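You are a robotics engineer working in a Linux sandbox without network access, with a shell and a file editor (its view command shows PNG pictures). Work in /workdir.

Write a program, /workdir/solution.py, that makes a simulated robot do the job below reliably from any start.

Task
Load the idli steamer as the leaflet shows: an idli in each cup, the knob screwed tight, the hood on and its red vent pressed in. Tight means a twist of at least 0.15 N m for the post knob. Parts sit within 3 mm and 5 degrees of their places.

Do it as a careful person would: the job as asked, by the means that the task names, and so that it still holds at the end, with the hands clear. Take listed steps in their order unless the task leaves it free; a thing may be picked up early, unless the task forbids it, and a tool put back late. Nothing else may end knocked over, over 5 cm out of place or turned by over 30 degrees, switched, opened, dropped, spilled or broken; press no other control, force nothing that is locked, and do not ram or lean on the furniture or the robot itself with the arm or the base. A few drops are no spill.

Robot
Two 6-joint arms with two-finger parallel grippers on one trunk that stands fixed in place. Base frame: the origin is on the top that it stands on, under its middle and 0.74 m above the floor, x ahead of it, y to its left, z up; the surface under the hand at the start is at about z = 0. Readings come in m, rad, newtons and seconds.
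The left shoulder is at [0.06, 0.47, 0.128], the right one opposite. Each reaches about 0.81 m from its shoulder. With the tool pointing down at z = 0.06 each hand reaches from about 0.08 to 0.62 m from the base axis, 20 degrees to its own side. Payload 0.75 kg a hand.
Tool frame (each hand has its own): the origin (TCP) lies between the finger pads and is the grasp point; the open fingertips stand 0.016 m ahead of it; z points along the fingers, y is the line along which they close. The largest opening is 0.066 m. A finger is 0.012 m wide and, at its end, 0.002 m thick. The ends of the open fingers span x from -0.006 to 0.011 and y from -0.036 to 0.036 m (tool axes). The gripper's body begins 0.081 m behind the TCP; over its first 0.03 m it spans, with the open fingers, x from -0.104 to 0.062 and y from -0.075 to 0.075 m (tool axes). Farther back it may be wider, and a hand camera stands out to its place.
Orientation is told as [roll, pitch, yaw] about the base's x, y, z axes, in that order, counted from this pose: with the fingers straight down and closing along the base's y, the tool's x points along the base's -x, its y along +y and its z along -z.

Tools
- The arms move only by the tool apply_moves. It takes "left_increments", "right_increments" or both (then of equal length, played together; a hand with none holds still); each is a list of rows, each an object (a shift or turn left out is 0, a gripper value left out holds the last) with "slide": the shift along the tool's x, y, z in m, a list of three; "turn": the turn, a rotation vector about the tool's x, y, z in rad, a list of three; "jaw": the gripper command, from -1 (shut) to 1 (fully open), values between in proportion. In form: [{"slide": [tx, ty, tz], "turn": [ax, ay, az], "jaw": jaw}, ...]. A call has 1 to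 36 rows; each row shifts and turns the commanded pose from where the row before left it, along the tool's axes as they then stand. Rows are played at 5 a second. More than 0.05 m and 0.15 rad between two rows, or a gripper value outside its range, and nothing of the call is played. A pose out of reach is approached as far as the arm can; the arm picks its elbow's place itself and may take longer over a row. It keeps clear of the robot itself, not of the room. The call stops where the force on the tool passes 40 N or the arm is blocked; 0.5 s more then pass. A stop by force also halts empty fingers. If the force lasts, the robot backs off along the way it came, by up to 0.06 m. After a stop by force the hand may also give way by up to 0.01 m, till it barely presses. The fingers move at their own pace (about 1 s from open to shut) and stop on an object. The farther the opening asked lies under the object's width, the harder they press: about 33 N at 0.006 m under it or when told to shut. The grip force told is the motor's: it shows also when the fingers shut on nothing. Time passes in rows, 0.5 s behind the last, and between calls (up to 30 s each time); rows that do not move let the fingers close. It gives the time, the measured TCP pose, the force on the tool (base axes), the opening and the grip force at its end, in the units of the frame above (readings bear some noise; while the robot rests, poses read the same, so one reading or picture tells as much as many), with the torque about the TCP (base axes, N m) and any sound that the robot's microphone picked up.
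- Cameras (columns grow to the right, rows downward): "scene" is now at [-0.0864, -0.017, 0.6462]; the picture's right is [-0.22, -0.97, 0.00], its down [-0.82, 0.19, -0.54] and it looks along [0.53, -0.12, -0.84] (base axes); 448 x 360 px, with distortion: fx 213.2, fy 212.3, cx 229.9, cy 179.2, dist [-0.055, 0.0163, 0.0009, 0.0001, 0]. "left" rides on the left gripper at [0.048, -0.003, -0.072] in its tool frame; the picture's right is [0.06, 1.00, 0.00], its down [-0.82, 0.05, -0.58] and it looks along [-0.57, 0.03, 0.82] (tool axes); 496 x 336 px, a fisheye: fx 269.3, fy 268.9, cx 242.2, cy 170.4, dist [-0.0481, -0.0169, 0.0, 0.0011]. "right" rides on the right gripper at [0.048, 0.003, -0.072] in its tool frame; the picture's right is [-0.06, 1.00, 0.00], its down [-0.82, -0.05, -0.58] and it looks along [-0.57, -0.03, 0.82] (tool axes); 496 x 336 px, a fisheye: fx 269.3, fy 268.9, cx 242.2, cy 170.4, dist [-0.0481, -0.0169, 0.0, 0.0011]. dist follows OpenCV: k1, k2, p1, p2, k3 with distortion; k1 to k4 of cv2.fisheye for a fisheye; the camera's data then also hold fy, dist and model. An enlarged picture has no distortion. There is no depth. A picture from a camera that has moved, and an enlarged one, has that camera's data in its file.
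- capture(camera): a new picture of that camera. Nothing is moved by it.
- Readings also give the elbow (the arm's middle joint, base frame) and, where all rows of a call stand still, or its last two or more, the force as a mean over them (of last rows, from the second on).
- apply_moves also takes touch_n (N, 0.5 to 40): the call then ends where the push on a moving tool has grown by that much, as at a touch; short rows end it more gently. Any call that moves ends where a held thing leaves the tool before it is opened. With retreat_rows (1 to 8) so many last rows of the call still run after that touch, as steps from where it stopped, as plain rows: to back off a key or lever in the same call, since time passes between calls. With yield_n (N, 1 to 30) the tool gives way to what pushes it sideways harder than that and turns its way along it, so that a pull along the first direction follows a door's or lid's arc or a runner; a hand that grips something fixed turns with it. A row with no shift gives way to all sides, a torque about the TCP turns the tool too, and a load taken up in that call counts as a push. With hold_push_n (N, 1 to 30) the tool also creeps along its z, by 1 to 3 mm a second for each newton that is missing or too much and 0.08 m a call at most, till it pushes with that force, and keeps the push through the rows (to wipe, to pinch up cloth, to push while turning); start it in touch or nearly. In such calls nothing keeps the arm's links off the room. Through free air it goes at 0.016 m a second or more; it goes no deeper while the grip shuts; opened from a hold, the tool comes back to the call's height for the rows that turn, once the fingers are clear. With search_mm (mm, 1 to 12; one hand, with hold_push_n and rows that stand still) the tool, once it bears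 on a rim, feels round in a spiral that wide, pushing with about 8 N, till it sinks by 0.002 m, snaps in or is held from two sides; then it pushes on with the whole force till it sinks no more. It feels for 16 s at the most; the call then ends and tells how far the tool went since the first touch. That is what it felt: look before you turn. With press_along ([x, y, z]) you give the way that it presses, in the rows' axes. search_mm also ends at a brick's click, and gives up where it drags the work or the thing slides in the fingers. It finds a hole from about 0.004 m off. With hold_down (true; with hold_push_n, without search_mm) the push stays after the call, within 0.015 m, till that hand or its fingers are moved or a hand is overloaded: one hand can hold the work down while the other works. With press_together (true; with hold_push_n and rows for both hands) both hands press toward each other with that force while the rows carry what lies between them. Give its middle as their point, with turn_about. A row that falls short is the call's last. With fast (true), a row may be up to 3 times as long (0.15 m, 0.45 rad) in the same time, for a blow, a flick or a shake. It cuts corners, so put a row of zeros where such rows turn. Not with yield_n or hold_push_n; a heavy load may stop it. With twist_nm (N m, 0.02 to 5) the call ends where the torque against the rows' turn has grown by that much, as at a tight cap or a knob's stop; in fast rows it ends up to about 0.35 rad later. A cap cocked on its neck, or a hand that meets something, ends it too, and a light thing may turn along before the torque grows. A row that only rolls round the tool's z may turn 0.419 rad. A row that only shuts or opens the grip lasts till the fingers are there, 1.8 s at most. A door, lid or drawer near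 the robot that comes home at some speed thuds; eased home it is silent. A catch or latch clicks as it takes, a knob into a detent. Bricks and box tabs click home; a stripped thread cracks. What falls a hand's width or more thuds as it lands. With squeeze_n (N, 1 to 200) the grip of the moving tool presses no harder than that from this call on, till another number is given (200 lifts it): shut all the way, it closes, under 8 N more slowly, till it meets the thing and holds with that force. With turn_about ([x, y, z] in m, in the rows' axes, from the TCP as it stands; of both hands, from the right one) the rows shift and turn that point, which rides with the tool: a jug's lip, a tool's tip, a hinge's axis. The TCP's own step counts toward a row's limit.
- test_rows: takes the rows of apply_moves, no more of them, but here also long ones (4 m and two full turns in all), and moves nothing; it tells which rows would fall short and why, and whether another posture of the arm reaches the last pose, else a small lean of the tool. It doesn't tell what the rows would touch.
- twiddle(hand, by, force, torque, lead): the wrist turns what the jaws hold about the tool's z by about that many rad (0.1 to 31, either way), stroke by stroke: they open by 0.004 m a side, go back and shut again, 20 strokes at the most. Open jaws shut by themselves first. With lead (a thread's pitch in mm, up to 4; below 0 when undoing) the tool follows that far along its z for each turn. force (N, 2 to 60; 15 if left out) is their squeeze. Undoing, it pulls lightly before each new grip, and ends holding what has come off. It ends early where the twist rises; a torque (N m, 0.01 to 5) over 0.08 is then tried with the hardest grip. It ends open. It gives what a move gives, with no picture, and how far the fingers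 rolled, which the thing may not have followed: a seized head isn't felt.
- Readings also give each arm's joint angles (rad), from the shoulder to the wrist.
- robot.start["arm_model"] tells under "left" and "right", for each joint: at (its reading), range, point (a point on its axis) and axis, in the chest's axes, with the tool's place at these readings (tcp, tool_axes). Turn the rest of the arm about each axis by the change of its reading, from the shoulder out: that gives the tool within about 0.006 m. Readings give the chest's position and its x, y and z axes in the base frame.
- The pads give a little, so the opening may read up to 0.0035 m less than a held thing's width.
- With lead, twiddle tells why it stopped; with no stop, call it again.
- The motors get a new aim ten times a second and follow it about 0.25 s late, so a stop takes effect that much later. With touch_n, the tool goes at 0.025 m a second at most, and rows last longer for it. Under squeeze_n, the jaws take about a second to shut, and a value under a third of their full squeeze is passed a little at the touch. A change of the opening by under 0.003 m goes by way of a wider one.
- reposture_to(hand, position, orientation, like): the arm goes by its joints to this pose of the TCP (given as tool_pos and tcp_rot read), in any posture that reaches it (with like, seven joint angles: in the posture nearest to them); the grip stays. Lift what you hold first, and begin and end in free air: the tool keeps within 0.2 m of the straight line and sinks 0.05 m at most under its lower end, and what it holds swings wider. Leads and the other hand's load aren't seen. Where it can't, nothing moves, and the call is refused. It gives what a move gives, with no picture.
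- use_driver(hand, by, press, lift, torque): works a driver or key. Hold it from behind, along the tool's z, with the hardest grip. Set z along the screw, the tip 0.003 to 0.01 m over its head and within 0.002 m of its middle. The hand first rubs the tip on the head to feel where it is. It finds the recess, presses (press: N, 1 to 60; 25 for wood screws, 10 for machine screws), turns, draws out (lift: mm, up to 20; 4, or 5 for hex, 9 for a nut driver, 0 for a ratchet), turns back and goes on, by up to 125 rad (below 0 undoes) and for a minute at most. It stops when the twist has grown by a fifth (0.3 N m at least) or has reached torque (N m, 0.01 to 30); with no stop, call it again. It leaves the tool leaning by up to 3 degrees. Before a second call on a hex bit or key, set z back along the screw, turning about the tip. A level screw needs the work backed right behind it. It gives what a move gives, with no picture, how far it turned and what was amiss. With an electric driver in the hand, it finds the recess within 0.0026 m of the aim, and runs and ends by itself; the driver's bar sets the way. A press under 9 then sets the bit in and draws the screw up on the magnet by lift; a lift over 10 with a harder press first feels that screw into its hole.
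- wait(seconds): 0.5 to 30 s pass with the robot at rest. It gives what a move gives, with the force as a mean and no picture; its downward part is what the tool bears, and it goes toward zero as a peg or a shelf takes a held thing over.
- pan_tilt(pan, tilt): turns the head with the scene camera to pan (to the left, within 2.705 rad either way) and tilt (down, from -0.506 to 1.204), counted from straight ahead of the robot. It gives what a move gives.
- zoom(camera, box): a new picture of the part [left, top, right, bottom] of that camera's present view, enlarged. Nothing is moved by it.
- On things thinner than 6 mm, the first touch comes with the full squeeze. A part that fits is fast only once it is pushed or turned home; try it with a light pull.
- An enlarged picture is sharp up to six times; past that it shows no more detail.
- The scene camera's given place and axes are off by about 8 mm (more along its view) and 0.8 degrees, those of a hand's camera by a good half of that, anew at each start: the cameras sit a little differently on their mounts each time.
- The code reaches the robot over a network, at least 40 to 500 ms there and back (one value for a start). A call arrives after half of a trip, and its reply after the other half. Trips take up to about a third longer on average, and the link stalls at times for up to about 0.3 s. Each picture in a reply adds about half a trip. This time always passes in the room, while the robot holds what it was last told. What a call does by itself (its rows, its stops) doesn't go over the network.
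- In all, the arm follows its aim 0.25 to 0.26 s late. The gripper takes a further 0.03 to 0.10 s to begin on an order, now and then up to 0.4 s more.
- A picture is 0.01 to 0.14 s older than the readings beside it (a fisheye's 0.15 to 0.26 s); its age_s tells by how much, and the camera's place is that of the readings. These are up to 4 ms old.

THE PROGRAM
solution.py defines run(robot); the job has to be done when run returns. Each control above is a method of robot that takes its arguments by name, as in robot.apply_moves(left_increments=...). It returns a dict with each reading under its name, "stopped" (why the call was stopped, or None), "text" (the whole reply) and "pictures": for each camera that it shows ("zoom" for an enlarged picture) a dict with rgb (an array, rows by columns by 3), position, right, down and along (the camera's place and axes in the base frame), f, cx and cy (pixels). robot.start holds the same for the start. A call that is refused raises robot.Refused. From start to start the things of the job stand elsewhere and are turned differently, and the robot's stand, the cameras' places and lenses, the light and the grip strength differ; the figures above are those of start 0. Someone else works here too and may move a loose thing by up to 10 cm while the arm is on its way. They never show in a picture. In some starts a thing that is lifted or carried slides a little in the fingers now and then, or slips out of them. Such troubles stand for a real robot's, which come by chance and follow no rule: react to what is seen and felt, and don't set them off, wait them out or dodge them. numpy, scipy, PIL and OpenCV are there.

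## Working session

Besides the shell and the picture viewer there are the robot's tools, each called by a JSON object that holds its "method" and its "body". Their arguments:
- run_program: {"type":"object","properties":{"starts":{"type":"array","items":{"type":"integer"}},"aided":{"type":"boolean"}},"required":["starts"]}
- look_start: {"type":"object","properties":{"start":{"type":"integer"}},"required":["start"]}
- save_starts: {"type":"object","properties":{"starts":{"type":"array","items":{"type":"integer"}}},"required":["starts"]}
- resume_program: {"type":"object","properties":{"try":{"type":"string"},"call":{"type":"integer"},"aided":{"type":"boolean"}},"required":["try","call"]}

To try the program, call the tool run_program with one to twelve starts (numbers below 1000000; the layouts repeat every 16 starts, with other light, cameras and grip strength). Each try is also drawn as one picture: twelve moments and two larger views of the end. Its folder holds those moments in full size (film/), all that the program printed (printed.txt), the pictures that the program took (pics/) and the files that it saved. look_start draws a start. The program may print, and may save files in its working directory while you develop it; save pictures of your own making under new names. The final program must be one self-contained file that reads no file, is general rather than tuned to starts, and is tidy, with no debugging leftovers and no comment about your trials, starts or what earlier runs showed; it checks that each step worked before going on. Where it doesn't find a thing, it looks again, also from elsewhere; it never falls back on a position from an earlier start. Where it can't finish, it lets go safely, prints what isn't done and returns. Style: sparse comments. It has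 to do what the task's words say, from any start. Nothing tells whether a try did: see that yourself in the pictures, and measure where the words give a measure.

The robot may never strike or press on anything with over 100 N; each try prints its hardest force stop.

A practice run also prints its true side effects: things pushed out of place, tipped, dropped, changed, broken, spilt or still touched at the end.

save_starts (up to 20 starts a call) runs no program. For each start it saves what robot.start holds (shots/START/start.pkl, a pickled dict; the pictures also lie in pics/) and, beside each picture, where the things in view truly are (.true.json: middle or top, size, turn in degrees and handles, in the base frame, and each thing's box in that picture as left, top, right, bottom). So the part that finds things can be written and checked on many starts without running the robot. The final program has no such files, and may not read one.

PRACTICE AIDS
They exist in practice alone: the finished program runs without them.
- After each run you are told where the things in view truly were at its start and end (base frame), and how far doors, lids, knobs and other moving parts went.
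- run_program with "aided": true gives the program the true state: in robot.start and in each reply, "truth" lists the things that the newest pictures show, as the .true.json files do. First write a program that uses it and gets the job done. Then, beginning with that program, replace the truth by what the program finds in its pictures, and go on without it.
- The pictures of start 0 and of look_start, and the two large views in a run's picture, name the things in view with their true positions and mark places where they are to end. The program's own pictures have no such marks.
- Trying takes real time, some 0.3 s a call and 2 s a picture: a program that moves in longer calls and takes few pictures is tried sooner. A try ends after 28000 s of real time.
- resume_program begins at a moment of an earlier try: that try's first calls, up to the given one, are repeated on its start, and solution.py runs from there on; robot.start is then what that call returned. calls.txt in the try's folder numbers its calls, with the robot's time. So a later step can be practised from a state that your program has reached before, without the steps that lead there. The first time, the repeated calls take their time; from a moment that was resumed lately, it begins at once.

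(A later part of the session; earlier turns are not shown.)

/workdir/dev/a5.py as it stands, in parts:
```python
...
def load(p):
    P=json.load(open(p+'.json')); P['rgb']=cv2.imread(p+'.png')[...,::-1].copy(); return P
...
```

{"method": "run_program", "body": {"starts": [100,101,102,103,104,105,106,107], "aided": true}}

```text
start 100: the program ran to its end; ended at 959 s after 610 calls; force stops 0; side effects: none; picture: runs/015_start100/film.png
truly, at the start (base frame, m): steamer dish middle [0.375, -0.11, 0.079], turned -90.0 degrees; idli mould middle [0.279, 0.06, 0.021], turned -90.0 degrees; idli middle [0.058, -0.322, 0.011], turned -55.0 degrees; idli middle [0.258, -0.412, 0.015], turned -57.0 degrees; idli middle [0.153, -0.352, 0.011], turned -173.0 degrees; idli mould middle [0.3, 0.217, 0.021], turned -55.0 degrees; idli middle [0.51, -0.208, 0.011], turned -8.0 degrees; idli middle [0.287, -0.277, 0.015], turned 163.0 degrees; idli middle [0.394, -0.276, 0.015], turned 161.0 degrees; idli mould middle [0.465, 0.227, 0.021], turned -110.0 degrees; idli middle [0.519, -0.429, 0.011], turned 66.0 degrees; idli middle [0.52, -0.297, 0.011], turned 71.0 degrees; idli middle [0.419, -0.461, 0.015], turned 2.0 degrees; steamer hood middle [0.51, 0.05, 0.088], turned -90.0 degrees; post knob middle [0.144, -0.241, 0.011], turned 142.0 degrees; steam vent middle [0.529, -0.145, 0.012], turned -178.0 degrees
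truly, at the end (base frame, m): steamer dish middle [0.361, -0.122, 0.079], turned -85.0 degrees; idli mould middle [0.355, -0.123, 0.041], turned -85.0 degrees; idli middle [0.379, -0.082, 0.118], turned 106.0 degrees; idli middle [0.387, -0.158, 0.118], turned -91.0 degrees; idli middle [0.318, -0.125, 0.118], turned 124.0 degrees; idli mould middle [0.355, -0.122, 0.083], turned -87.0 degrees; idli middle [0.385, -0.159, 0.076], turned -161.0 degrees; idli mould middle [0.364, -0.117, 0.125], turned 155.0 degrees; idli middle [0.317, -0.127, 0.034], turned 122.0 degrees; idli middle [0.385, -0.158, 0.034], turned 119.0 degrees; idli middle [0.317, -0.125, 0.076], turned 53.0 degrees; steamer hood middle [0.361, -0.122, 0.11], turned -112.0 degrees; post knob middle [0.361, -0.122, 0.157], turned 115.0 degrees; steam vent middle [0.361, -0.122, 0.2], turned 122.0 degrees; filter lid middle [0.305, 0.395, 0.014], turned -90.0 degrees; steel platter middle [0.34, -0.365, 0.006], turned -90.0 degrees
fill cup: an idli does not sit in its cup

start 101: the program ran to its end; ended at 1154 s after 725 calls; force stops 0; side effects: none; picture: runs/015_start101/film.png
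truly, at the start (base frame, m): steamer dish middle [0.375, -0.16, 0.079], turned -90.0 degrees; idli mould middle [0.279, 0.01, 0.021], turned -90.0 degrees; idli middle [0.245, -0.327, 0.015], turned -89.0 degrees; idli middle [0.219, -0.496, 0.016], turned -56.0 degrees; idli middle [0.1, -0.174, 0.011], turned -145.0 degrees; idli mould middle [0.3, 0.167, 0.021], turned -55.0 degrees; idli middle [0.398, -0.335, 0.015], turned -149.0 degrees; idli middle [0.167, -0.293, 0.013], turned -114.0 degrees; idli middle [0.316, -0.453, 0.015], turned -84.0 degrees; idli mould middle [0.467, 0.193, 0.021], turned -97.0 degrees; idli middle [0.509, -0.406, 0.011], turned 97.0 degrees; idli middle [0.409, -0.472, 0.015], turned -101.0 degrees; idli middle [0.511, -0.535, 0.011], turned -57.0 degrees; steamer hood middle [0.51, 0.0, 0.088], turned -90.0 degrees; post knob middle [0.23, -0.152, 0.011], turned -37.0 degrees; steam vent middle [0.522, -0.194, 0.012], turned -12.0 degrees
truly, at the end (base frame, m): steamer dish middle [0.395, -0.175, 0.079], turned -89.0 degrees; idli mould middle [0.389, -0.175, 0.041], turned -90.0 degrees; idli middle [0.416, -0.213, 0.076], turned -136.0 degrees; idli middle [0.418, -0.137, 0.118], turned -155.0 degrees; idli mould middle [0.389, -0.175, 0.083], turned -91.0 degrees; idli middle [0.417, -0.212, 0.034], turned 176.0 degrees; idli middle [0.353, -0.174, 0.118], turned -53.0 degrees; idli middle [0.415, -0.213, 0.118], turned -106.0 degrees; idli mould middle [0.398, -0.17, 0.125], turned 149.0 degrees; idli middle [0.351, -0.175, 0.076], turned -59.0 degrees; idli middle [0.35, -0.175, 0.034], turned -5.0 degrees; steamer hood middle [0.227, 0.062, 0.083], turned 9.0 degrees; post knob middle [0.395, -0.175, 0.157],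 turned -91.0 degrees; steam vent middle [0.27, -0.096, 0.012], turned 33.0 degrees; filter lid middle [0.305, 0.345, 0.014], turned -90.0 degrees; steel platter middle [0.321, -0.402, 0.006], turned -89.0 degrees
calibrate: something was moved while the cameras were checked
put hood: the hood has slid too far in the fingers
put hood: the hood is not where it was
put hood: no hood was found
put hood: no hood was found
put hood: no hood was found
put hood: no hood was found
put hood: no hood was found
Not done: put hood, press vent

start 102: the program ran to its end; ended at 1044 s after 582 calls; force stops 0; side effects: none; picture: runs/015_start102/film.png
truly, at the start (base frame, m): steamer dish middle [0.325, -0.11, 0.079], turned -90.0 degrees; idli mould middle [0.229, 0.06, 0.021], turned -90.0 degrees; idli middle [0.308, -0.277, 0.015], turned 50.0 degrees; idli middle [0.084, -0.164, 0.011], turned 148.0 degrees; idli middle [0.014, -0.262, 0.011], turned -161.0 degrees; idli mould middle [0.25, 0.217, 0.021], turned -55.0 degrees; idli middle [0.459, -0.258, 0.011], turned 5.0 degrees; idli middle [0.29, -0.365, 0.015], turned -90.0 degrees; idli middle [0.393, -0.442, 0.015], turned -118.0 degrees; idli mould middle [0.42, 0.244, 0.021], turned -102.0 degrees; idli middle [0.445, -0.35, 0.013], turned -29.0 degrees; idli middle [0.135, -0.305, 0.013], turned 71.0 degrees; idli middle [0.472, -0.108, 0.011], turned 14.0 degrees; steamer hood middle [0.46, 0.05, 0.088], turned -90.0 degrees; post knob middle [0.076, -0.071, 0.011], turned -108.0 degrees; steam vent middle [0.155, -0.077, 0.012], turned -151.0 degrees
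truly, at the end (base frame, m): steamer dish middle [0.322, -0.113, 0.079], turned -93.0 degrees; idli mould middle [0.316, -0.112, 0.041], turned -92.0 degrees; idli middle [0.277, -0.112, 0.034], turned 134.0 degrees; idli middle [0.279, -0.11, 0.118], turned -140.0 degrees; idli mould middle [0.316, -0.112, 0.083], turned -93.0 degrees; idli middle [0.342, -0.151, 0.034], turned 32.0 degrees; idli middle [0.341, -0.15, 0.118], turned -22.0 degrees; idli middle [0.277, -0.11, 0.076], turned -77.0 degrees; idli mould middle [0.325, -0.107, 0.125], turned 147.0 degrees; idli middle [0.345, -0.076, 0.118], turned -108.0 degrees; idli middle [0.341, -0.152, 0.076], turned 157.0 degrees; steamer hood middle [0.322, -0.113, 0.11], turned -90.0 degrees; post knob middle [0.322, -0.113, 0.157], turned -58.0 degrees; steam vent middle [0.322, -0.113, 0.2], turned -151.0 degrees; filter lid middle [0.255, 0.395, 0.014], turned -90.0 degrees; steel platter middle [0.289, -0.365, 0.006], turned -90.0 degrees
fill cup: the fingers did not get round the idli

start 103: the program ran to its end; ended at 954 s after 598 calls; force stops 0; side effects: none; picture: runs/015_start103/film.png
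truly, at the start (base frame, m): steamer dish middle [0.325, -0.11, 0.079], turned -90.0 degrees; idli mould middle [0.229, 0.06, 0.021], turned -90.0 degrees; idli middle [0.325, -0.452, 0.015], turned 159.0 degrees; idli middle [0.182, -0.068, 0.011], turned -178.0 degrees; idli middle [0.012, -0.227, 0.011], turned -124.0 degrees; idli mould middle [0.25, 0.217, 0.021], turned -55.0 degrees; idli middle [0.467, -0.32, 0.011], turned -25.0 degrees; idli middle [0.29, -0.365, 0.015], turned -90.0 degrees; idli middle [0.194, -0.426, 0.015], turned 74.0 degrees; idli mould middle [0.415, 0.227, 0.021], turned -110.0 degrees; idli middle [0.101, -0.181, 0.011], turned 64.0 degrees; idli middle [0.446, -0.416, 0.013], turned -23.0 degrees; idli middle [0.298, -0.283, 0.015], turned -170.0 degrees; steamer hood middle [0.46, 0.05, 0.088], turned -90.0 degrees; post knob middle [0.083, -0.078, 0.011], turned -36.0 degrees; steam vent middle [0.336, 0.06, 0.012], turned 33.0 degrees
truly, at the end (base frame, m): steamer dish middle [0.323, -0.117, 0.079], turned -87.0 degrees; idli mould middle [0.317, -0.117, 0.041], turned -85.0 degrees; idli middle [0.343, -0.079, 0.076], turned -110.0 degrees; idli middle [0.342, -0.078, 0.118], turned 154.0 degrees; idli mould middle [0.318, -0.117, 0.083], turned -87.0 degrees; idli middle [0.348, -0.152, 0.034], turned 18.0 degrees; idli middle [0.346, -0.154, 0.118], turned -16.0 degrees; idli middle [0.279, -0.12, 0.118], turned -170.0 degrees; idli mould middle [0.325, -0.112, 0.125], turned 152.0 degrees; idli middle [0.279, -0.118, 0.076], turned 6.0 degrees; idli middle [0.279, -0.12, 0.034], turned 34.0 degrees; idli middle [0.347, -0.152, 0.076], turned -109.0 degrees; steamer hood middle [0.324, -0.116, 0.11], turned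 -91.0 degrees; post knob middle [0.323, -0.117, 0.157], turned -82.0 degrees; steam vent middle [0.336, 0.06, 0.012], turned 33.0 degrees; filter lid middle [0.255, 0.395, 0.014], turned -90.0 degrees
fill cup: the right arm was stopped: stopped in row 8 (right hand): the held thing left the tool; the commanded pose is now the measured one
recover: the idli is not in the fingers
press vent: no room to grasp the vent
press vent: no room to grasp the vent
press vent: no room to grasp the vent
press vent: no room to grasp the vent
press vent: no room to grasp the vent
press vent: no room to grasp the vent
press vent: no room to grasp the vent
Not done: press vent

start 104: the program ran to its end; ended at 1302 s after 622 calls; force stops 0; side effects: none; picture: runs/015_start104/film.png
truly, at the start (base frame, m): steamer dish middle [0.375, -0.16, 0.079], turned -90.0 degrees; idli mould middle [0.279, 0.01, 0.021], turned -90.0 degrees; idli middle [0.262, -0.337, 0.015], turned -90.0 degrees; idli middle [0.24, -0.471, 0.015], turned -99.0 degrees; idli middle [0.516, -0.367, 0.011], turned 180.0 degrees; idli mould middle [0.232, 0.167, 0.021], turned -35.0 degrees; idli middle [0.336, -0.511, 0.015], turned 167.0 degrees; idli middle [0.51, -0.514, 0.011], turned 81.0 degrees; idli middle [0.421, -0.338, 0.015], turned -178.0 degrees; idli mould middle [0.465, 0.223, 0.021], turned -91.0 degrees; idli middle [0.514, -0.171, 0.011], turned -82.0 degrees; idli middle [0.155, -0.238, 0.011], turned 98.0 degrees; idli middle [0.516, -0.267, 0.011], turned 28.0 degrees; steamer hood middle [0.51, 0.0, 0.088], turned -90.0 degrees; post knob middle [0.225, -0.126, 0.011], turned 1.0 degrees; steam vent middle [0.158, -0.378, 0.012], turned -115.0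 degrees
truly, at the end (base frame, m): steamer dish middle [0.371, -0.167, 0.079], turned -88.0 degrees; idli mould middle [0.365, -0.167, 0.041], turned -88.0 degrees; idli middle [0.392, -0.128, 0.118], turned -169.0 degrees; idli middle [0.328, -0.169, 0.118], turned 23.0 degrees; idli middle [0.392, -0.129, 0.034], turned 8.0 degrees; idli mould middle [0.365, -0.167, 0.083], turned -89.0 degrees; idli middle [0.393, -0.204, 0.034], turned 168.0 degrees; idli middle [0.394, -0.204, 0.118], turned 158.0 degrees; idli middle [0.327, -0.168, 0.076], turned -150.0 degrees; idli mould middle [0.374, -0.162, 0.125], turned 152.0 degrees; idli middle [0.393, -0.205, 0.076], turned 18.0 degrees; idli middle [0.326, -0.168, 0.034], turned -28.0 degrees; steamer hood middle [0.371, -0.167, 0.11], turned -17.0 degrees; post knob middle [0.371, -0.167, 0.157], turned 3.0 degrees; steam vent middle [0.371, -0.167, 0.2], turned 42.0 degrees; filter lid middle [0.305, 0.345, 0.014], turned -90.0 degrees
fill cup: the idli is not where it was
put hood: the fingers did not get round the hood
press vent: the fingers did not get round the vent
press vent: the fingers did not get round the vent
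press vent: the vent is not pressed in

start 105: the program ran to its end; ended at 1071 s after 695 calls; force stops 0; side effects: none; picture: runs/015_start105/film.png
truly, at the start (base frame, m): steamer dish middle [0.325, -0.11, 0.079], turned -90.0 degrees; idli mould middle [0.229, 0.06, 0.021], turned -90.0 degrees; idli middle [0.393, -0.265, 0.016], turned -46.0 degrees; idli middle [0.29, -0.25, 0.015], turned -24.0 degrees; idli middle [0.199, -0.436, 0.015], turned 62.0 degrees; idli mould middle [0.25, 0.217, 0.021], turned -55.0 degrees; idli middle [0.092, -0.306, 0.011], turned 13.0 degrees; idli middle [0.289, -0.348, 0.015], turned -91.0 degrees; idli middle [0.107, -0.152, 0.011], turned 106.0 degrees; idli mould middle [0.415, 0.227, 0.021], turned -110.0 degrees; idli middle [0.317, -0.417, 0.015], turned -85.0 degrees; idli middle [0.367, -0.349, 0.015], turned -91.0 degrees; idli middle [0.472, -0.43, 0.011], turned 48.0 degrees; steamer hood middle [0.46, 0.05, 0.088], turned -90.0 degrees; post knob middle [0.076, 0.025, 0.011], turned -163.0 degrees; steam vent middle [0.465, -0.225, 0.012], turned -29.0 degrees
truly, at the end (base frame, m): steamer dish middle [0.318, -0.117, 0.079], turned -87.0 degrees; idli mould middle [0.312, -0.118, 0.041], turned -87.0 degrees; idli middle [0.339, -0.079, 0.076], turned -164.0 degrees; idli middle [0.341, -0.155, 0.034], turned -75.0 degrees; idli middle [0.274, -0.12, 0.076], turned -180.0 degrees; idli mould middle [0.321, -0.122, 0.083], turned 33.0 degrees; idli middle [0.34, -0.078, 0.118], turned -172.0 degrees; idli middle [0.276, -0.12, 0.118], turned -90.0 degrees; idli middle [0.337, -0.08, 0.034], turned -75.0 degrees; idli mould middle [0.321, -0.112, 0.125], turned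 152.0 degrees; idli middle [0.342, -0.152, 0.118], turned 3.0 degrees; idli middle [0.342, -0.155, 0.076], turned -31.0 degrees; idli middle [0.274, -0.12, 0.034], turned 89.0 degrees; steamer hood middle [0.318, -0.116, 0.11], turned -84.0 degrees; post knob middle [0.318, -0.117, 0.157], turned -112.0 degrees; steam vent middle [0.465, -0.225, 0.012], turned -29.0 degrees
put hood: the hood does not sit in the dish
press vent: the vent is not where it was
press vent: no vent was found
press vent: no vent was found
press vent: no vent was found
press vent: no vent was found
press vent: no vent was found
press vent: no vent was found
Not done: press vent

start 106: the program ran to its end; ended at 1129 s after 712 calls; force stops 0; side effects: none; picture: runs/015_start106/film.png
truly, at the start (base frame, m): steamer dish middle [0.375, -0.16, 0.079], turned -90.0 degrees; idli mould middle [0.193, -0.029, 0.021], turned -85.0 degrees; idli middle [0.246, -0.363, 0.015], turned -89.0 degrees; idli middle [0.248, -0.441, 0.015], turned -89.0 degrees; idli middle [0.24, -0.529, 0.015], turned -4.0 degrees; idli mould middle [0.254, 0.178, 0.021], turned -78.0 degrees; idli middle [0.515, -0.293, 0.011], turned -67.0 degrees; idli middle [0.326, -0.44, 0.015], turned -89.0 degrees; idli middle [0.508, -0.389, 0.011], turned 111.0 degrees; idli mould middle [0.439, 0.167, 0.021], turned -95.0 degrees; idli middle [0.155, -0.179, 0.011], turned -164.0 degrees; idli middle [0.335, -0.523, 0.015], turned -148.0 degrees; idli middle [0.511, -0.514, 0.011], turned -47.0 degrees; steamer hood middle [0.51, 0.0, 0.088], turned -90.0 degrees; post knob middle [0.52, -0.157, 0.011], turned -175.0 degrees; steam vent middle [0.019, -0.296, 0.012], turned 154.0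 degrees
truly, at the end (base frame, m): steamer dish middle [0.39, -0.181, 0.079], turned -90.0 degrees; idli mould middle [0.384, -0.181, 0.041], turned -90.0 degrees; idli middle [0.411, -0.144, 0.118], turned 143.0 degrees; idli middle [0.411, -0.219, 0.034], turned -114.0 degrees; idli middle [0.345, -0.181, 0.118], turned 144.0 degrees; idli mould middle [0.384, -0.181, 0.083], turned -91.0 degrees; idli middle [0.412, -0.143, 0.034], turned -180.0 degrees; idli middle [0.411, -0.219, 0.076], turned -111.0 degrees; idli middle [0.346, -0.179, 0.076], turned 146.0 degrees; idli mould middle [0.383, -0.181, 0.125], turned -91.0 degrees; idli middle [0.41, -0.218, 0.118], turned 155.0 degrees; idli middle [0.411, -0.142, 0.076], turned -40.0 degrees; idli middle [0.347, -0.181, 0.034], turned 4.0 degrees; steamer hood middle [0.389, -0.181, 0.11], turned -94.0 degrees; post knob middle [0.39, -0.181, 0.157], turned -166.0 degrees; steam vent middle [0.389, -0.181, 0.2], turned -138.0 degrees
calibrate: something was moved while the cameras were checked
fill cup: the right arm was stopped: stopped in row 2 (right hand): the held thing left the tool; the commanded pose is now the measured one
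recover: the idli is not in the fingers
fill cup: the idli is not in the fingers
press vent: the vent is not pressed in

start 107: the program ran to its end; ended at 988 s after 549 calls; force stops 0; side effects: none; picture: runs/015_start107/film.png
truly, at the start (base frame, m): steamer dish middle [0.325, -0.11, 0.079], turned -90.0 degrees; idli mould middle [0.229, 0.06, 0.021], turned -90.0 degrees; idli middle [0.186, -0.26, 0.016], turned 13.0 degrees; idli middle [0.084, -0.07, 0.011], turned -174.0 degrees; idli middle [0.005, -0.291, 0.011], turned -5.0 degrees; idli mould middle [0.25, 0.217, 0.021], turned -55.0 degrees; idli middle [0.456, -0.487, 0.011], turned 38.0 degrees; idli middle [0.208, -0.341, 0.015], turned 95.0 degrees; idli middle [0.101, -0.324, 0.011], turned -4.0 degrees; idli mould middle [0.423, 0.237, 0.021], turned -82.0 degrees; idli middle [0.286, -0.363, 0.015], turned 116.0 degrees; idli middle [0.469, -0.261, 0.011], turned -154.0 degrees; idli middle [0.271, -0.45, 0.015], turned -3.0 degrees; steamer hood middle [0.46, 0.05, 0.088], turned -90.0 degrees; post knob middle [0.164, -0.048, 0.011], turned 5.0 degrees; steam vent middle [0.093, -0.233, 0.012], turned 23.0 degrees
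truly, at the end (base frame, m): steamer dish middle [0.325, -0.11, 0.079], turned -92.0 degrees; idli mould middle [0.319, -0.11, 0.041], turned -93.0 degrees; idli middle [0.345, -0.147, 0.034], turned -55.0 degrees; idli middle [0.349, -0.073, 0.034], turned -70.0 degrees; idli middle [0.348, -0.073, 0.118], turned 148.0 degrees; idli mould middle [0.32, -0.109, 0.083], turned -92.0 degrees; idli middle [0.282, -0.108, 0.034], turned 82.0 degrees; idli middle [0.282, -0.108, 0.118], turned 45.0 degrees; idli middle [0.345, -0.147, 0.076], turned -91.0 degrees; idli mould middle [0.319, -0.109, 0.125], turned -92.0 degrees; idli middle [0.345, -0.148, 0.118], turned -176.0 degrees; idli middle [0.349, -0.072, 0.076], turned -82.0 degrees; idli middle [0.282, -0.108, 0.076], turned 120.0 degrees; steamer hood middle [0.324, -0.111, 0.11], turned -86.0 degrees; post knob middle [0.325, -0.11, 0.157], turned -24.0 degrees; steam vent middle [0.324, -0.111, 0.2], turned 112.0 degrees
fill cup: the right arm was stopped: stopped in row 11 (right hand): the held thing left the tool; the commanded pose is now the measured one
recover: the idli is not in the fingers
```

```bash
cd /workdir; for s in 100 101 102 103 104 105 106 107; do echo "== $s $(tail -1 runs/015_start$s/dbg.txt)"; grep -n -E "TROUBLE|EXC|##" runs/015_start$s/dbg.txt | grep -v "torque grew" | cut -c1-130 | uniq -f3 | head -9; done; python3 dev/moves.py 015_start10{0..7} | cut -c1-150
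```

```text
== 100  959.2  end; real 1015 s
126: 228.2    !! TROUBLE an idli does not sit in its cup
539: 951.0      ## apply_moves None heard: snap
== 101 1151.4  end; real 1206 s
24:  86.0   !! TROUBLE something was moved while the cameras were checked
518:1063.5   !! TROUBLE the hood has slid too far in the fingers
557:1096.3    !! TROUBLE the hood is not where it was
572:1104.2   !! TROUBLE no hood was found
== 102 1043.9  end; real 1049 s
52: 156.5    !! TROUBLE the fingers did not get round the idli
471:1034.7      ## apply_moves None heard: snap
== 103  952.7  end; real 1017 s
55: 150.3      ## apply_moves stopped in row 8 (right hand): the held thing left the tool; the commanded pose is now the measured 
56: 150.3    !! TROUBLE the right arm was stopped: stopped in row 8 (right hand): the held thing left the tool; the commanded pose
60: 151.4    !! TROUBLE the idli is not in the fingers
458: 924.0    !! TROUBLE no room to grasp the vent
== 104 1301.3  end; real 1244 s
90: 214.2    !! TROUBLE the idli is not where it was
462:1060.0    !! TROUBLE the fingers did not get round the hood
500:1150.9      ## apply_moves None right hand out of reach, approached as far as the arm can: row 2 (row 2: the arm would meet th
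501:1152.2      ## apply_moves None right hand out of reach, approached as far as the arm can: row 1 (row 1: the arm would meet th
502:1154.2    !! TROUBLE the fingers did not get round the vent
513:1179.5      ## apply_moves None right hand out of reach, approached as far as the arm can: row 6 (row 6: the arm would meet th
514:1180.7      ## apply_moves None right hand out of reach, approached as far as the arm can: row 1 (row 1: the arm would meet th
516:1183.6    !! TROUBLE the fingers did not get round the vent
542:1247.3   !! TROUBLE the vent is not pressed in
== 105 1069.9  end; real 1119 s
522: 973.6   !! TROUBLE the hood does not sit in the dish
561:1032.4    !! TROUBLE the vent is not where it was
573:1038.7   !! TROUBLE no vent was found
== 106 1129.0  end; real 1170 s
24:  83.4   !! TROUBLE something was moved while the cameras were checked
233: 455.1      ## apply_moves stopped in row 2 (right hand): the held thing left the tool; the commanded pose is now the measured
234: 455.1    !! TROUBLE the right arm was stopped: stopped in row 2 (right hand): the held thing left the tool; the commanded pos
238: 456.1    !! TROUBLE the idli is not in the fingers
319: 583.5      ## apply_moves stopped in row 5 (right hand): the held thing left the tool; the commanded pose is now the measured
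320: 583.5     !! TROUBLE the idli is not in the fingers
563:1088.1   !! TROUBLE the vent is not pressed in
585:1120.9      ## apply_moves None heard: snap
== 107  988.1  end; real 1037 s
101: 195.5      ## apply_moves stopped in row 11 (right hand): the held thing left the tool; the commanded pose is now the measure
102: 195.5    !! TROUBLE the right arm was stopped: stopped in row 11 (right hand): the held thing left the tool; the commanded po
106: 196.7    !! TROUBLE the idli is not in the fingers
015_start100 1
  505 t789 steamer dish [ 369 -116   79    0]->[ 366 -118   79    0] screw_knob/stroke/roll/play
015_start101 4
  23 t44 steamer dish [ 375 -160   79    0]->[ 405 -165   79    0] view/go/follow/play
  390 t677 idli [ 167 -294   13    8]->[ 168 -296   14   14] fill_cup/take/grasp/jaws
  598 t1077 steamer hood [199  71 119  55]->[211  55  84  92] release/slide/follow/play
  599 t1078 steamer hood [211  55  84  92]->[227  62  83  91] attempt/loud/recover/jaws
015_start102 2
  63 t131 steamer dish [ 325 -110   79    0]->[ 324 -105   79    0] lower/slide/follow/play
  376 t624 idli [ 135 -305   13    9]->[ 136 -307   14   12] fill_cup/take/grasp/jaws
015_start103 0

015_start104 2
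  92 t214 idli [ 262 -337   15    0]->[ 261 -362   15    0] grasp/go/follow/play
  93 t-1 idli [ 261 -362   15    0]->[ 259 -398   15    0] None
015_start105 0

015_start106 1
  23 t44 steamer dish [ 375 -160   79    0]->[ 399 -179   79    0] view/go/follow/play
015_start107 0
```

```bash
cd /workdir && sed -n 490,560p runs/015_start101/dbg.txt | cut -c1-175; cat > dev/tr.py <<'E'
"""tr.py run name call0 call1: the truth of a thing over calls."""
import pickle,sys,numpy as np
R=pickle.load(open('/workdir/runs/%s/rec.pkl'%sys.argv[1],'rb')); calls={c['call']:c for c in R['calls']}; last={}
for c,tr in R['truth']:
    now=[(t['centre'],t['yaw'],t['tilt']) for t in tr if t['name']==sys.argv[2]]
    new=[n for n in now if n not in last.get(0,[])]; last[0]=now
    if int(sys.argv[3])<=c<=int(sys.argv[4]):
        k=calls.get(c); print(c,k and '%.1f w%.1f F%s %s'%(k['t'],k['width']*1000,k['F'],'/'.join(k['who'][-4:-1])),new)
E
python3 dev/tr.py 015_start101 "steamer hood" 580 600
```

```text
1028.3   f140_genexpr orange share 0.94 n 120 at [ 394.3 -174.2  104.4] moved [-9.5 -9.2 -0.1] lean 0.3 turned -3.5
1028.3   f141_genexpr green share 0.42 n 72 at [ 385.4 -184.1  138.6] moved [ 1.3 -1.3  0. ] lean 1.5 turned -0.0
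1028.3  snapshot 567
1028.3  > put_hood
1028.3   > survey
1033.0    go right at [ 300. -470.  300.] yaw -0 tilt -0 off [ 4.8 -3.3  0.4]
1033.0      detect dish 0 of 1 []
1033.0   > inspect
1039.1    go right at [ 396.8 -172.   244.8] yaw 42 tilt -5 off [-9.2  1.5  3.6]
1039.1    f142_genexpr orange share 0.70 n 194 at [ 393.8 -173.7  104.3] moved [-0.6  0.5 -0.2] lean 0.3 turned 0.0
1039.1    f143_genexpr green share 0.90 n 99 at [ 394.5 -173.4   -0.6] moved [ 0.9  0.2 -1.1] lean 0.1 turned -0.0
1039.1     steamer [ 394.6 -173.4   -0.6] yaw 33.6 top askew [-5.1] true [([0.395, -0.175, 0.079], -89.0)] [(-1.0, 0), (-2.0, 0), (-2.0, 0)]
1039.1   > take right hood[511.   0.   0.]  
1043.0    go right at [480.4 -31.5 222.4] yaw 46 tilt 40 off [-4.6  3.3 -1.4]
1043.0    f144_genexpr green share 0.97 n 100 at [510.    0.7   0.1] moved [0.1 1.  0.1] lean 0.2 turned -0.0
1058.5     f145_genexpr green share 0.97 n 61 at [507.1   0.6  21.7] moved [-1.8 -1.8  0.5] lean 0.5 turned 0.0
1058.5    look_at_load slid 1.4 middle in tool [0.  0.2 7.7] rot [-40.2  -0.2] F [-4.9 -5.3 -3.2] w 29.2
1063.5   go right at [ 390.9 -176.7  361.3] yaw 40 tilt 40 off [ 1.7  1.2 -2.7]
1063.5    f146_genexpr green share 0.71 n 59 at [ 397.6 -168.5  183.7] moved [2.4 2.7 0.5] lean 1.4 turned 0.0
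1063.5    f147_genexpr green share 0.66 n 59 at [ 418.1 -152.2  186.2] moved [22.9 19.1  3. ] lean 10.1 turned 0.0
1063.5    f148_genexpr green share 0.66 n 65 at [ 413.1 -155.3  179.6] moved [15.  13.4  1. ] lean 6.1 turned 0.0
1063.5    f149_genexpr green share 0.45 n 67 at [ 399.2 -168.4  178.5] moved [ 7.6  5.8 -0.8] lean 2.8 turned 0.0
1063.5    f150_genexpr green share 0.59 n 66 at [ 423.6 -146.6  187. ] moved [24.8 21.7 -0. ] lean 10.5 turned 0.0
1063.5    f151_genexpr green share 0.68 n 57 at [ 384.2 -180.6  185. ] moved [ 8.3  6.9 -0.2] lean 4.3 turned 0.0
1063.5    f152_genexpr green share 0.61 n 59 at [ 442.7 -131.2  195.5] moved [28.3 23.8 10.6] lean 21.8 turned 0.0
1063.5    f153_genexpr green share 0.74 n 31 at [ 358.  -203.1  192.3] moved [0.8 0.3 1.3] lean 17.3 turned 0.0
1063.5    f154_genexpr green share 0.68 n 60 at [ 448.5 -124.6  199.8] moved [15.2 14.6  9.4] lean 25.5 turned 0.0
1063.5   look_at_load slid 6.8 middle in tool [-1.9  0.1  7.4] rot [-57.4  -0.1] F [3.3 3.9 3.4] w 29.4
1063.5   !! TROUBLE the hood has slid too far in the fingers
1063.5  snapshot 592
1063.5  > recover
1065.6   > put_aside right
1065.6    > set_down right [204.  11.   0.]
1070.6     go right at [205.    3.8 201.9] yaw 97 tilt 57 off [-4.3 -4.1 -1.4]
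1070.6      f155_genexpr green share 0.74 n 31 at [201.5  -3.4  28.4] moved [ 1.4 -7.9 -0.2] lean 3.4 turned -0.0
1070.6      f156_genexpr green share 0.70 n 30 at [200.7  -4.2  28.3] moved [ 0.6 -8.7 -0.2] lean 3.5 turned -0.0
1070.6      f157_genexpr green share 0.68 n 60 at [197.7  16.5  25.7] moved [-1.8  7.1  0.4] lean 1.2 turned 0.0
1070.6      f158_genexpr green share 0.69 n 62 at [198.6  17.4  25. ] moved [-1.9 16.2  1.5] lean 4.8 turned 0.0
1070.6      f159_genexpr green share 0.42 n 40 at [197.8  15.9  33.2] moved [-1.9  8.1 -0.4] lean 1.5 turned 0.0
1070.6      f160_genexpr green share 0.56 n 36 at [204.9 -40.8  35.2] moved [  1.5 -20.6   4.3] lean 17.4 turned -0.0
1070.6      f161_genexpr green share 0.54 n 56 at [197.4  26.9  30.6] moved [ 0.5 -2.4  0.6] lean 7.8 turned 0.0
1070.6      f162_genexpr green share 0.54 n 37 at [206.9 -53.7  40.7] moved [ 0.4 -9.4  3.9] lean 22.7 turned -0.0
1070.6      f163_genexpr green share 0.57 n 58 at [192.6  63.6  39.6] moved [-1.  10.1  4.4] lean 20.3 turned 0.0
1070.6     look_at_load slid 1.4 middle in tool [-1.4  0.3  7.4] rot [-60.    0.2] F [ 0.8 -0.1 -0.4] w 29.3
1073.6     lower to -2.0 off [0.9 2.  6.1] [ 0.7  0.2 -0.2] F [-0.2 -1.1  5.7] w 29.3
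1078.2   > survey
1083.5    go right at [ 300. -470.  300.] yaw -0 tilt -0 off [6.7 1.8 1. ]
1083.5      detect dish 0 of 1 []
1083.5      detect hood 0 of 1 []
1083.5  snapshot 606
1083.5  > put_hood
1083.5   > survey
1083.5      detect dish 0 of 1 []
1083.5      detect hood 0 of 1 []
1083.5   > inspect
1092.1    go right at [ 397.2 -171.3  243.6] yaw 42 tilt -5 off [-2.6  1.4  2.7]
1092.1    f164_genexpr orange share 0.70 n 215 at [ 393.8 -173.8  104.6] moved [-0.9 -0.4  1.4] lean 0.2 turned 0.1
1092.1    f165_genexpr green share 0.74 n 94 at [ 394.7 -173.4   -0.4] moved [ 0.9  0.3 -1.2] lean 0.1 turned -0.0
1092.1     steamer [ 394.7 -173.3   -0.4] yaw 33.6 top askew [-5.0] true [([0.395, -0.175, 0.079], -89.0)] [(-1.0, 0), (-2.0, 0), (-2.0, 0)]
1092.1   > take right hood[205.  13.   0.]  
1096.3    go right at [193.2 -29.8 222.4] yaw 75 tilt 40 off [-3.9 -5.3 -5.1]
1096.3    f166_genexpr green share 0.55 n 100 at [208.2  16.2  -0. ] moved [ 3.4  3.3 -0. ] lean 0.0 turned 0.0
1096.3    f167_genexpr green share 0.51 n 100 at [208.1  15.7   0.2] moved [-3.8  2.8  0.2] lean 0.0 turned 0.0
1096.3    f168_genexpr green share 0.49 n 100 at [205.6  21.1   0.1] moved [-1.4  1.5  0.1] lean 0.0 turned -0.0
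1096.3    f169_genexpr green share 0.53 n 100 at [199.9  23.1  -0.2] moved [ 0.7  6.  -0.2] lean 0.0 turned -0.0
1096.3    f170_genexpr green share 0.38 n 100 at [198.8  10.4   0.2] moved [-0.4  1.6  0.2] lean 0.1 turned -0.0
1096.3    f171_genexpr green share 0.44 n 100 at [207.3   9.    1.1] moved [0.3 2.7 1.1] lean 0.1 turned 0.0
1096.3    !! TROUBLE the hood is not where it was
1096.3  snapshot 616
1096.3  > recover
1099.2   > survey
580 1046.8 w43.1 F[-2.9, -3.5, -0.4] slide/follow/play []
581 1048.3 w43.1 F[0.3, 0.1, 0.7] slide/follow/play []
582 1049.4 w43.1 F[-1.9, -2.5, -0.4] grasp/settle/play []
583 1050.6 w43.1 F[-3.3, -4.1, -0.5] grasp/settle/play []
584 1051.7 w43.1 F[-3.1, -4.8, -1.5] grasp/settle/play []
585 1052.9 w43.2 F[-1.9, -1.7, 2.3] grasp/settle/play []
586 1054.0 w43.4 F[-2.0, -3.2, -0.5] grasp/settle/play []
587 1055.1 w43.4 F[-1.6, -3.0, -0.2] grasp/settle/play []
588 1056.7 w29.2 F[-3.5, -4.9, 0.2] take/grasp/jaws [([0.509, 0.0, 0.088], -90.0, 0)]
589 1058.5 w29.2 F[-4.9, -5.3, -3.2] slide/follow/play [([0.509, 0.001, 0.11], -90.0, 1)]
590 None []
591 1063.5 w29.4 F[3.3, 3.9, 3.4] go/follow/play [([0.428, -0.146, 0.281], -90.0, 30)]
592 None [([0.428, -0.146, 0.281], -90.0, 31)]
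593 1065.6 w65.8 F[-0.3, 1.0, -1.2] loud/recover/jaws [([0.428, -0.146, 0.282], -90.0, 31)]
594 1070.6 w29.3 F[0.8, -0.1, -0.4] go/follow/play [([0.192, 0.063, 0.14], -26.0, 47)]
595 None [([0.192, 0.063, 0.138], -26.0, 47)]
596 1073.6 w29.3 F[-0.2, -1.1, 5.7] slide/follow/play [([0.198, 0.071, 0.12], -25.0, 51)]
597 1074.9 w38.3 F[0.0, -0.1, 2.1] set_down/release/jaws [([0.199, 0.071, 0.119], -23.0, 55)]
598 1076.7 w38.3 F[2.0, 3.2, -1.4] slide/follow/play [([0.211, 0.055, 0.084], 10.0, 92)]
599 1078.2 w66.1 F[1.4, 3.8, -0.3] loud/recover/jaws [([0.227, 0.062, 0.083], 9.0, 91)]
600 1083.5 w66.1 F[-0.8, 0.1, -2.2] go/follow/play []
```

```bash
cd /workdir && python3 view.py 3 496 1.0 runs/015_start101/fits/f14[1256]* runs/015_start101/fits/f15[35]*
```

```text
(no output)
```

View /workdir/tmp/v.png

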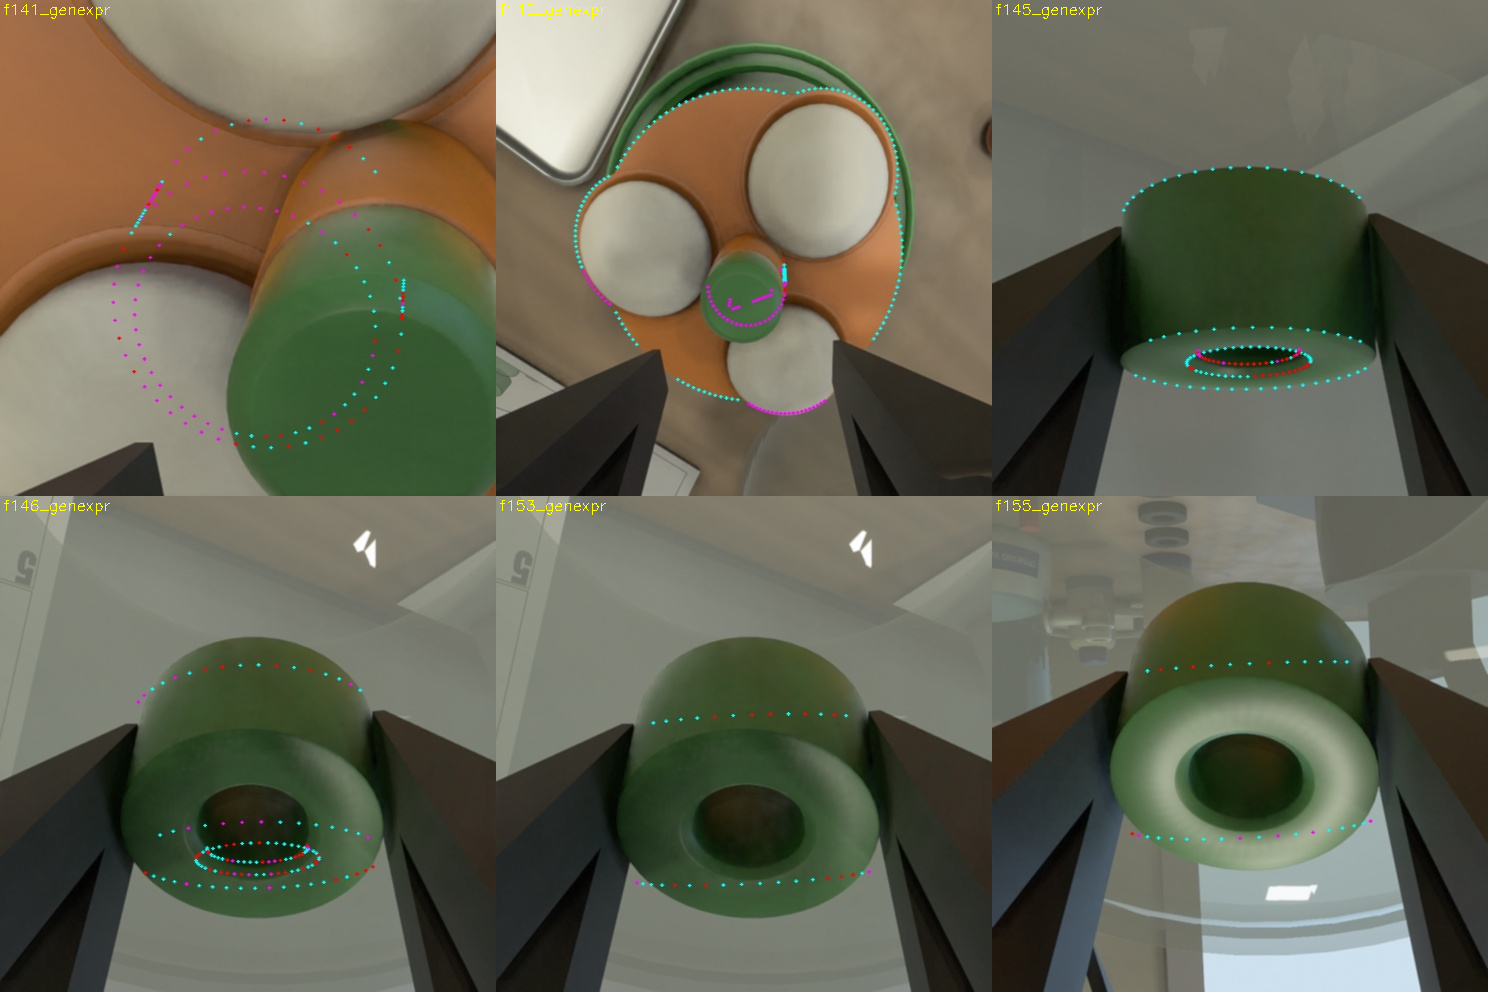

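```bash
cd /workdir && sed -n 470,490p runs/015_start101/dbg.txt | cut -c1-175; for s in 100 101 102 103 104 105 106 107; do echo "== $s"; grep -E "look_at_load slid|> take" runs/015_start$s/dbg.txt | awk '/> take/{n=0; k=$5; next} {n++; if (n>1 && $4>1.3) print $1,substr(k,1,5),n,$4}' | tr '\n' ';'; echo; done; python3 dev/tr.py 015_start103 idli 76 84;  python3 dev/tr.py 015_start106 idli 256 264; python3 dev/tr.py 015_start106 idli 330 340;  python3 dev/tr.py 015_start107 idli 100 112
```

```text
1005.9   roll q6 0.64 tw 0.35 Mz 0.07 F [ 4.   2.3 15.2] w 27.3 tcp [ 395.4 -174.2  161.3] [([0.396, -0.175, 0.078], -89.0), ([0.396, -0.175, 0.157], -75.0)]
1007.0   roll q6 0.66 tw 0.33 Mz 0.04 F [ 2.5  2.3 15. ] w 27.3 tcp [ 395.4 -174.2  161.1] [([0.396, -0.175, 0.078], -89.0), ([0.396, -0.175, 0.157], -76.0)]
1007.9   roll q6 0.68 tw 0.33 Mz 0.12 F [ 1.4 -0.9 12.4] w 27.3 tcp [ 395.2 -174.1  161.1] [([0.396, -0.175, 0.079], -89.0), ([0.396, -0.175, 0.157], -77.0)]
1009.3   press 18 q6 0.67 tw 0.11 Mz -0.11 F [ 0.7  2.5 20.6] w 27.3 tcp [ 395.4 -174.1  161. ] [([0.396, -0.175, 0.078], -89.0), ([0.396, -0.175, 0.157], -76.0)]
1010.2   roll q6 0.67 tw 0.30 Mz 0.03 F [ 1.6  2.2 20.6] w 27.2 tcp [ 395.3 -174.2  161.3] [([0.396, -0.175, 0.078], -89.0), ([0.396, -0.175, 0.157], -76.0)]
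1011.2   roll q6 0.68 tw 0.39 Mz 0.11 F [-0.6 -2.2 16.9] w 27.2 tcp [ 395.3 -174.2  161.2] [([0.396, -0.175, 0.078], -89.0), ([0.396, -0.175, 0.157], -77.0)]
1012.1   roll q6 0.71 tw 0.36 Mz 0.08 F [-0.1 -1.7 18.9] w 27.2 tcp [ 395.3 -174.2  161.2] [([0.396, -0.175, 0.078], -89.0), ([0.396, -0.175, 0.157], -78.0)]
1013.1   roll q6 0.72 tw 0.38 Mz 0.16 F [ 1.7  0.3 21.8] w 27.2 tcp [ 395.4 -174.3  161.2] [([0.396, -0.175, 0.078], -89.0), ([0.396, -0.175, 0.157], -79.0)]
1014.0   roll q6 0.75 tw 0.35 Mz 0.13 F [ 1.  -0.3 20.6] w 27.2 tcp [ 395.4 -174.3  161.2] [([0.396, -0.175, 0.078], -89.0), ([0.396, -0.175, 0.157], -80.0)]
1014.9   roll q6 0.76 tw 0.46 Mz 0.15 F [-0.1 -1.6 17.3] w 27.2 tcp [ 395.5 -174.3  161.2] [([0.396, -0.175, 0.078], -89.0), ([0.396, -0.175, 0.157], -81.0)]
1015.9   roll q6 0.78 tw 0.41 Mz 0.13 F [ 1.7  1.2 21.1] w 27.2 tcp [ 395.5 -174.3  161.2] [([0.396, -0.175, 0.078], -89.0), ([0.396, -0.175, 0.157], -82.0)]
1016.8   roll q6 0.80 tw 0.41 Mz 0.20 F [ 0.1  0.1 20.9] w 27.2 tcp [ 395.2 -174.   161.2] [([0.396, -0.175, 0.078], -89.0), ([0.396, -0.175, 0.157], -83.0)]
1017.8   roll q6 0.82 tw 0.42 Mz 0.15 F [ 0.4 -1.2 18. ] w 27.2 tcp [ 395.2 -174.   161.2] [([0.396, -0.175, 0.078], -89.0), ([0.396, -0.175, 0.157], -84.0)]
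1018.7   roll q6 0.84 tw 0.43 Mz 0.15 F [ 1.2  0.4 20.5] w 27.2 tcp [ 395.2 -174.   161.2] [([0.396, -0.175, 0.078], -89.0), ([0.396, -0.175, 0.157], -85.0)]
1019.7   roll q6 0.86 tw 0.44 Mz 0.17 F [ 0.3 -0.7 20.6] w 27.2 tcp [ 395.2 -174.   161.2] [([0.396, -0.175, 0.078], -89.0), ([0.396, -0.175, 0.157], -86.0)]
1020.7   roll q6 0.88 tw 0.47 Mz 0.17 F [ 0.5 -1.4 19.3] w 27.2 tcp [ 395.2 -174.   161.2] [([0.396, -0.175, 0.078], -89.0), ([0.396, -0.175, 0.157], -87.0)]
1021.7   roll q6 0.90 tw 0.40 Mz 0.22 F [ 0.7  0.4 19.9] w 27.2 tcp [ 395.1 -174.1  161.2] [([0.396, -0.175, 0.078], -89.0), ([0.396, -0.175, 0.157], -89.0)]
1022.6   roll q6 0.92 tw 0.41 Mz 0.19 F [-0.1 -0.8 18.2] w 27.2 tcp [ 395.1 -174.1  161.2] [([0.396, -0.175, 0.078], -89.0), ([0.396, -0.175, 0.157], -90.0)]
1023.5   roll q6 0.94 tw 0.44 Mz 0.22 F [-0.1 -1.5 18.6] w 27.2 tcp [ 395.1 -174.1  161.2] [([0.396, -0.175, 0.078], -89.0), ([0.396, -0.175, 0.157], -91.0)]
1024.9   press 0 q6 0.94 tw -0.03 Mz -0.08 F [-1.3 -2.4  0.2] w 27.2 tcp [ 394.9 -174.6  161.5] [([0.395, -0.175, 0.079], -89.0), ([0.395, -0.175, 0.157], -91.0)]
1028.3   f140_genexpr orange share 0.94 n 120 at [ 394.3 -174.2  104.4] moved [-9.5 -9.2 -0.1] lean 0.3 turned -3.5
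== 100
149.9 idli[ 2 3.5;156.8 idli[ 3 1.4;191.9 idli[ 3 4.1;220.8 idli[ 3 4.3;223.1 idli[ 4 4.0;254.8 idli[ 3 3.9;258.2 idli[ 4 4.1;262.5 idli[ 5 3.6;388.6 idli[ 3 3.1;617.6 knob[ 2 4.5;
== 101
341.4 idli[ 2 3.9;1063.5 hood[ 2 6.8;1070.6 hood[ 3 1.4;
== 102
192.4 idli[ 2 3.8;
== 103

== 104
188.8 idli[ 2 3.7;285.5 idli[ 2 2.1;518.9 mould 2 5.3;561.9 mould 2 1.7;
== 105
191.8 idli[ 3 7.2;196.1 idli[ 4 2.5;199.5 idli[ 5 1.5;261.8 idli[ 3 3.0;356.5 idli[ 2 1.4;
== 106
402.6 idli[ 2 2.4;482.0 idli[ 2 1.8;
== 107
155.3 idli[ 2 3.6;164.3 idli[ 3 1.9;227.8 idli[ 2 3.1;264.4 idli[ 3 5.1;266.9 idli[ 4 4.7;347.7 idli[ 2 3.1;
76 141.9 w65.7 F[-0.2, 0.9, 1.2] slide/follow/play []
77 143.2 w65.7 F[-0.3, 0.1, 2.7] slide/follow/play []
78 144.2 w65.7 F[0.5, -0.6, 1.4] grasp/settle/play []
79 146.2 w51.8 F[-0.7, -0.7, 3.6] take/grasp/jaws [([0.183, -0.068, 0.011], -178.0, 0)]
80 147.8 w51.8 F[1.0, 0.4, -2.9] slide/follow/play [([0.182, -0.071, 0.031], -178.0, 0)]
81 None [([0.182, -0.07, 0.031], -178.0, 0)]
82 150.3 w32.9 F[0.8, 2.4, 0.3] go/follow/play [([0.175, -0.069, 0.011], -175.0, 0)]
83 151.4 w65.9 F[0.4, -1.1, 0.2] loud/recover/jaws []
84 152.5 w65.9 F[-0.2, 0.8, -0.1] loud/recover/jaws []
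256 427.1 w51.7 F[0.8, 0.2, 1.4] take/grasp/jaws [([0.325, -0.439, 0.015], -89.0, 0)]
257 428.7 w51.7 F[-0.1, 0.0, -2.8] slide/follow/play [([0.324, -0.439, 0.038], -89.0, 1)]
258 None []
259 432.1 w51.7 F[-4.8, -2.0, -1.0] go/follow/play [([0.421, -0.22, 0.113], -111.0, 1)]
260 None []
261 None [([0.422, -0.22, 0.113], -111.0, 1)]
262 434.3 w51.7 F[0.4, 0.2, 1.6] slide/follow/play [([0.424, -0.217, 0.087], -112.0, 0)]
263 435.1 w51.7 F[0.8, 0.2, 1.7] slide/follow/play [([0.421, -0.215, 0.079], -112.0, 0)]
264 None []
330 519.7 w27.7 F[-0.1, -1.4, 3.5] slide/follow/play []
331 520.9 w36.6 F[-1.0, 0.3, -0.1] set_down/release/jaws []
332 522.5 w36.6 F[0.0, -0.1, -2.3] slide/follow/play []
333 527.5 w36.6 F[2.5, -1.1, 1.8] go/follow/play []
334 531.1 w60.3 F[-4.1, -5.0, -1.6] go/follow/play []
335 None []
336 535.8 w60.3 F[-0.5, -4.4, -0.4] go/follow/play []
337 None []
338 537.8 w42.0 F[-0.1, -2.4, 0.1] take/grasp/jaws []
339 540.4 w42.0 F[-1.0, -3.3, 1.4] slide/follow/play []
340 541.6 w42.0 F[-1.3, -4.2, 0.8] slide/follow/play []
100 186.4 w65.5 F[1.3, -0.4, 1.6] slide/follow/play []
101 187.5 w65.5 F[1.3, 1.2, 0.8] grasp/settle/play []
102 188.6 w65.5 F[1.9, 1.5, 0.1] grasp/settle/play []
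103 190.7 w51.9 F[-0.2, -0.3, 0.9] take/grasp/jaws []
104 192.4 w51.9 F[-0.5, 0.1, -3.6] slide/follow/play [([0.467, -0.262, 0.031], -154.0, 1)]
105 None []
106 195.5 w34.9 F[3.7, 1.8, -0.3] go/follow/play [([0.382, -0.276, 0.015], -139.0, 0)]
107 196.7 w65.9 F[0.2, -0.7, 0.3] loud/recover/jaws []
108 197.8 w65.9 F[0.1, 0.5, -1.0] loud/recover/jaws []
109 199.7 w65.9 F[2.6, 3.2, -0.6] loud/recover/jaws []
110 203.4 w65.9 F[-1.1, 0.1, -1.6] go/follow/play []
111 None []
112 None []
```

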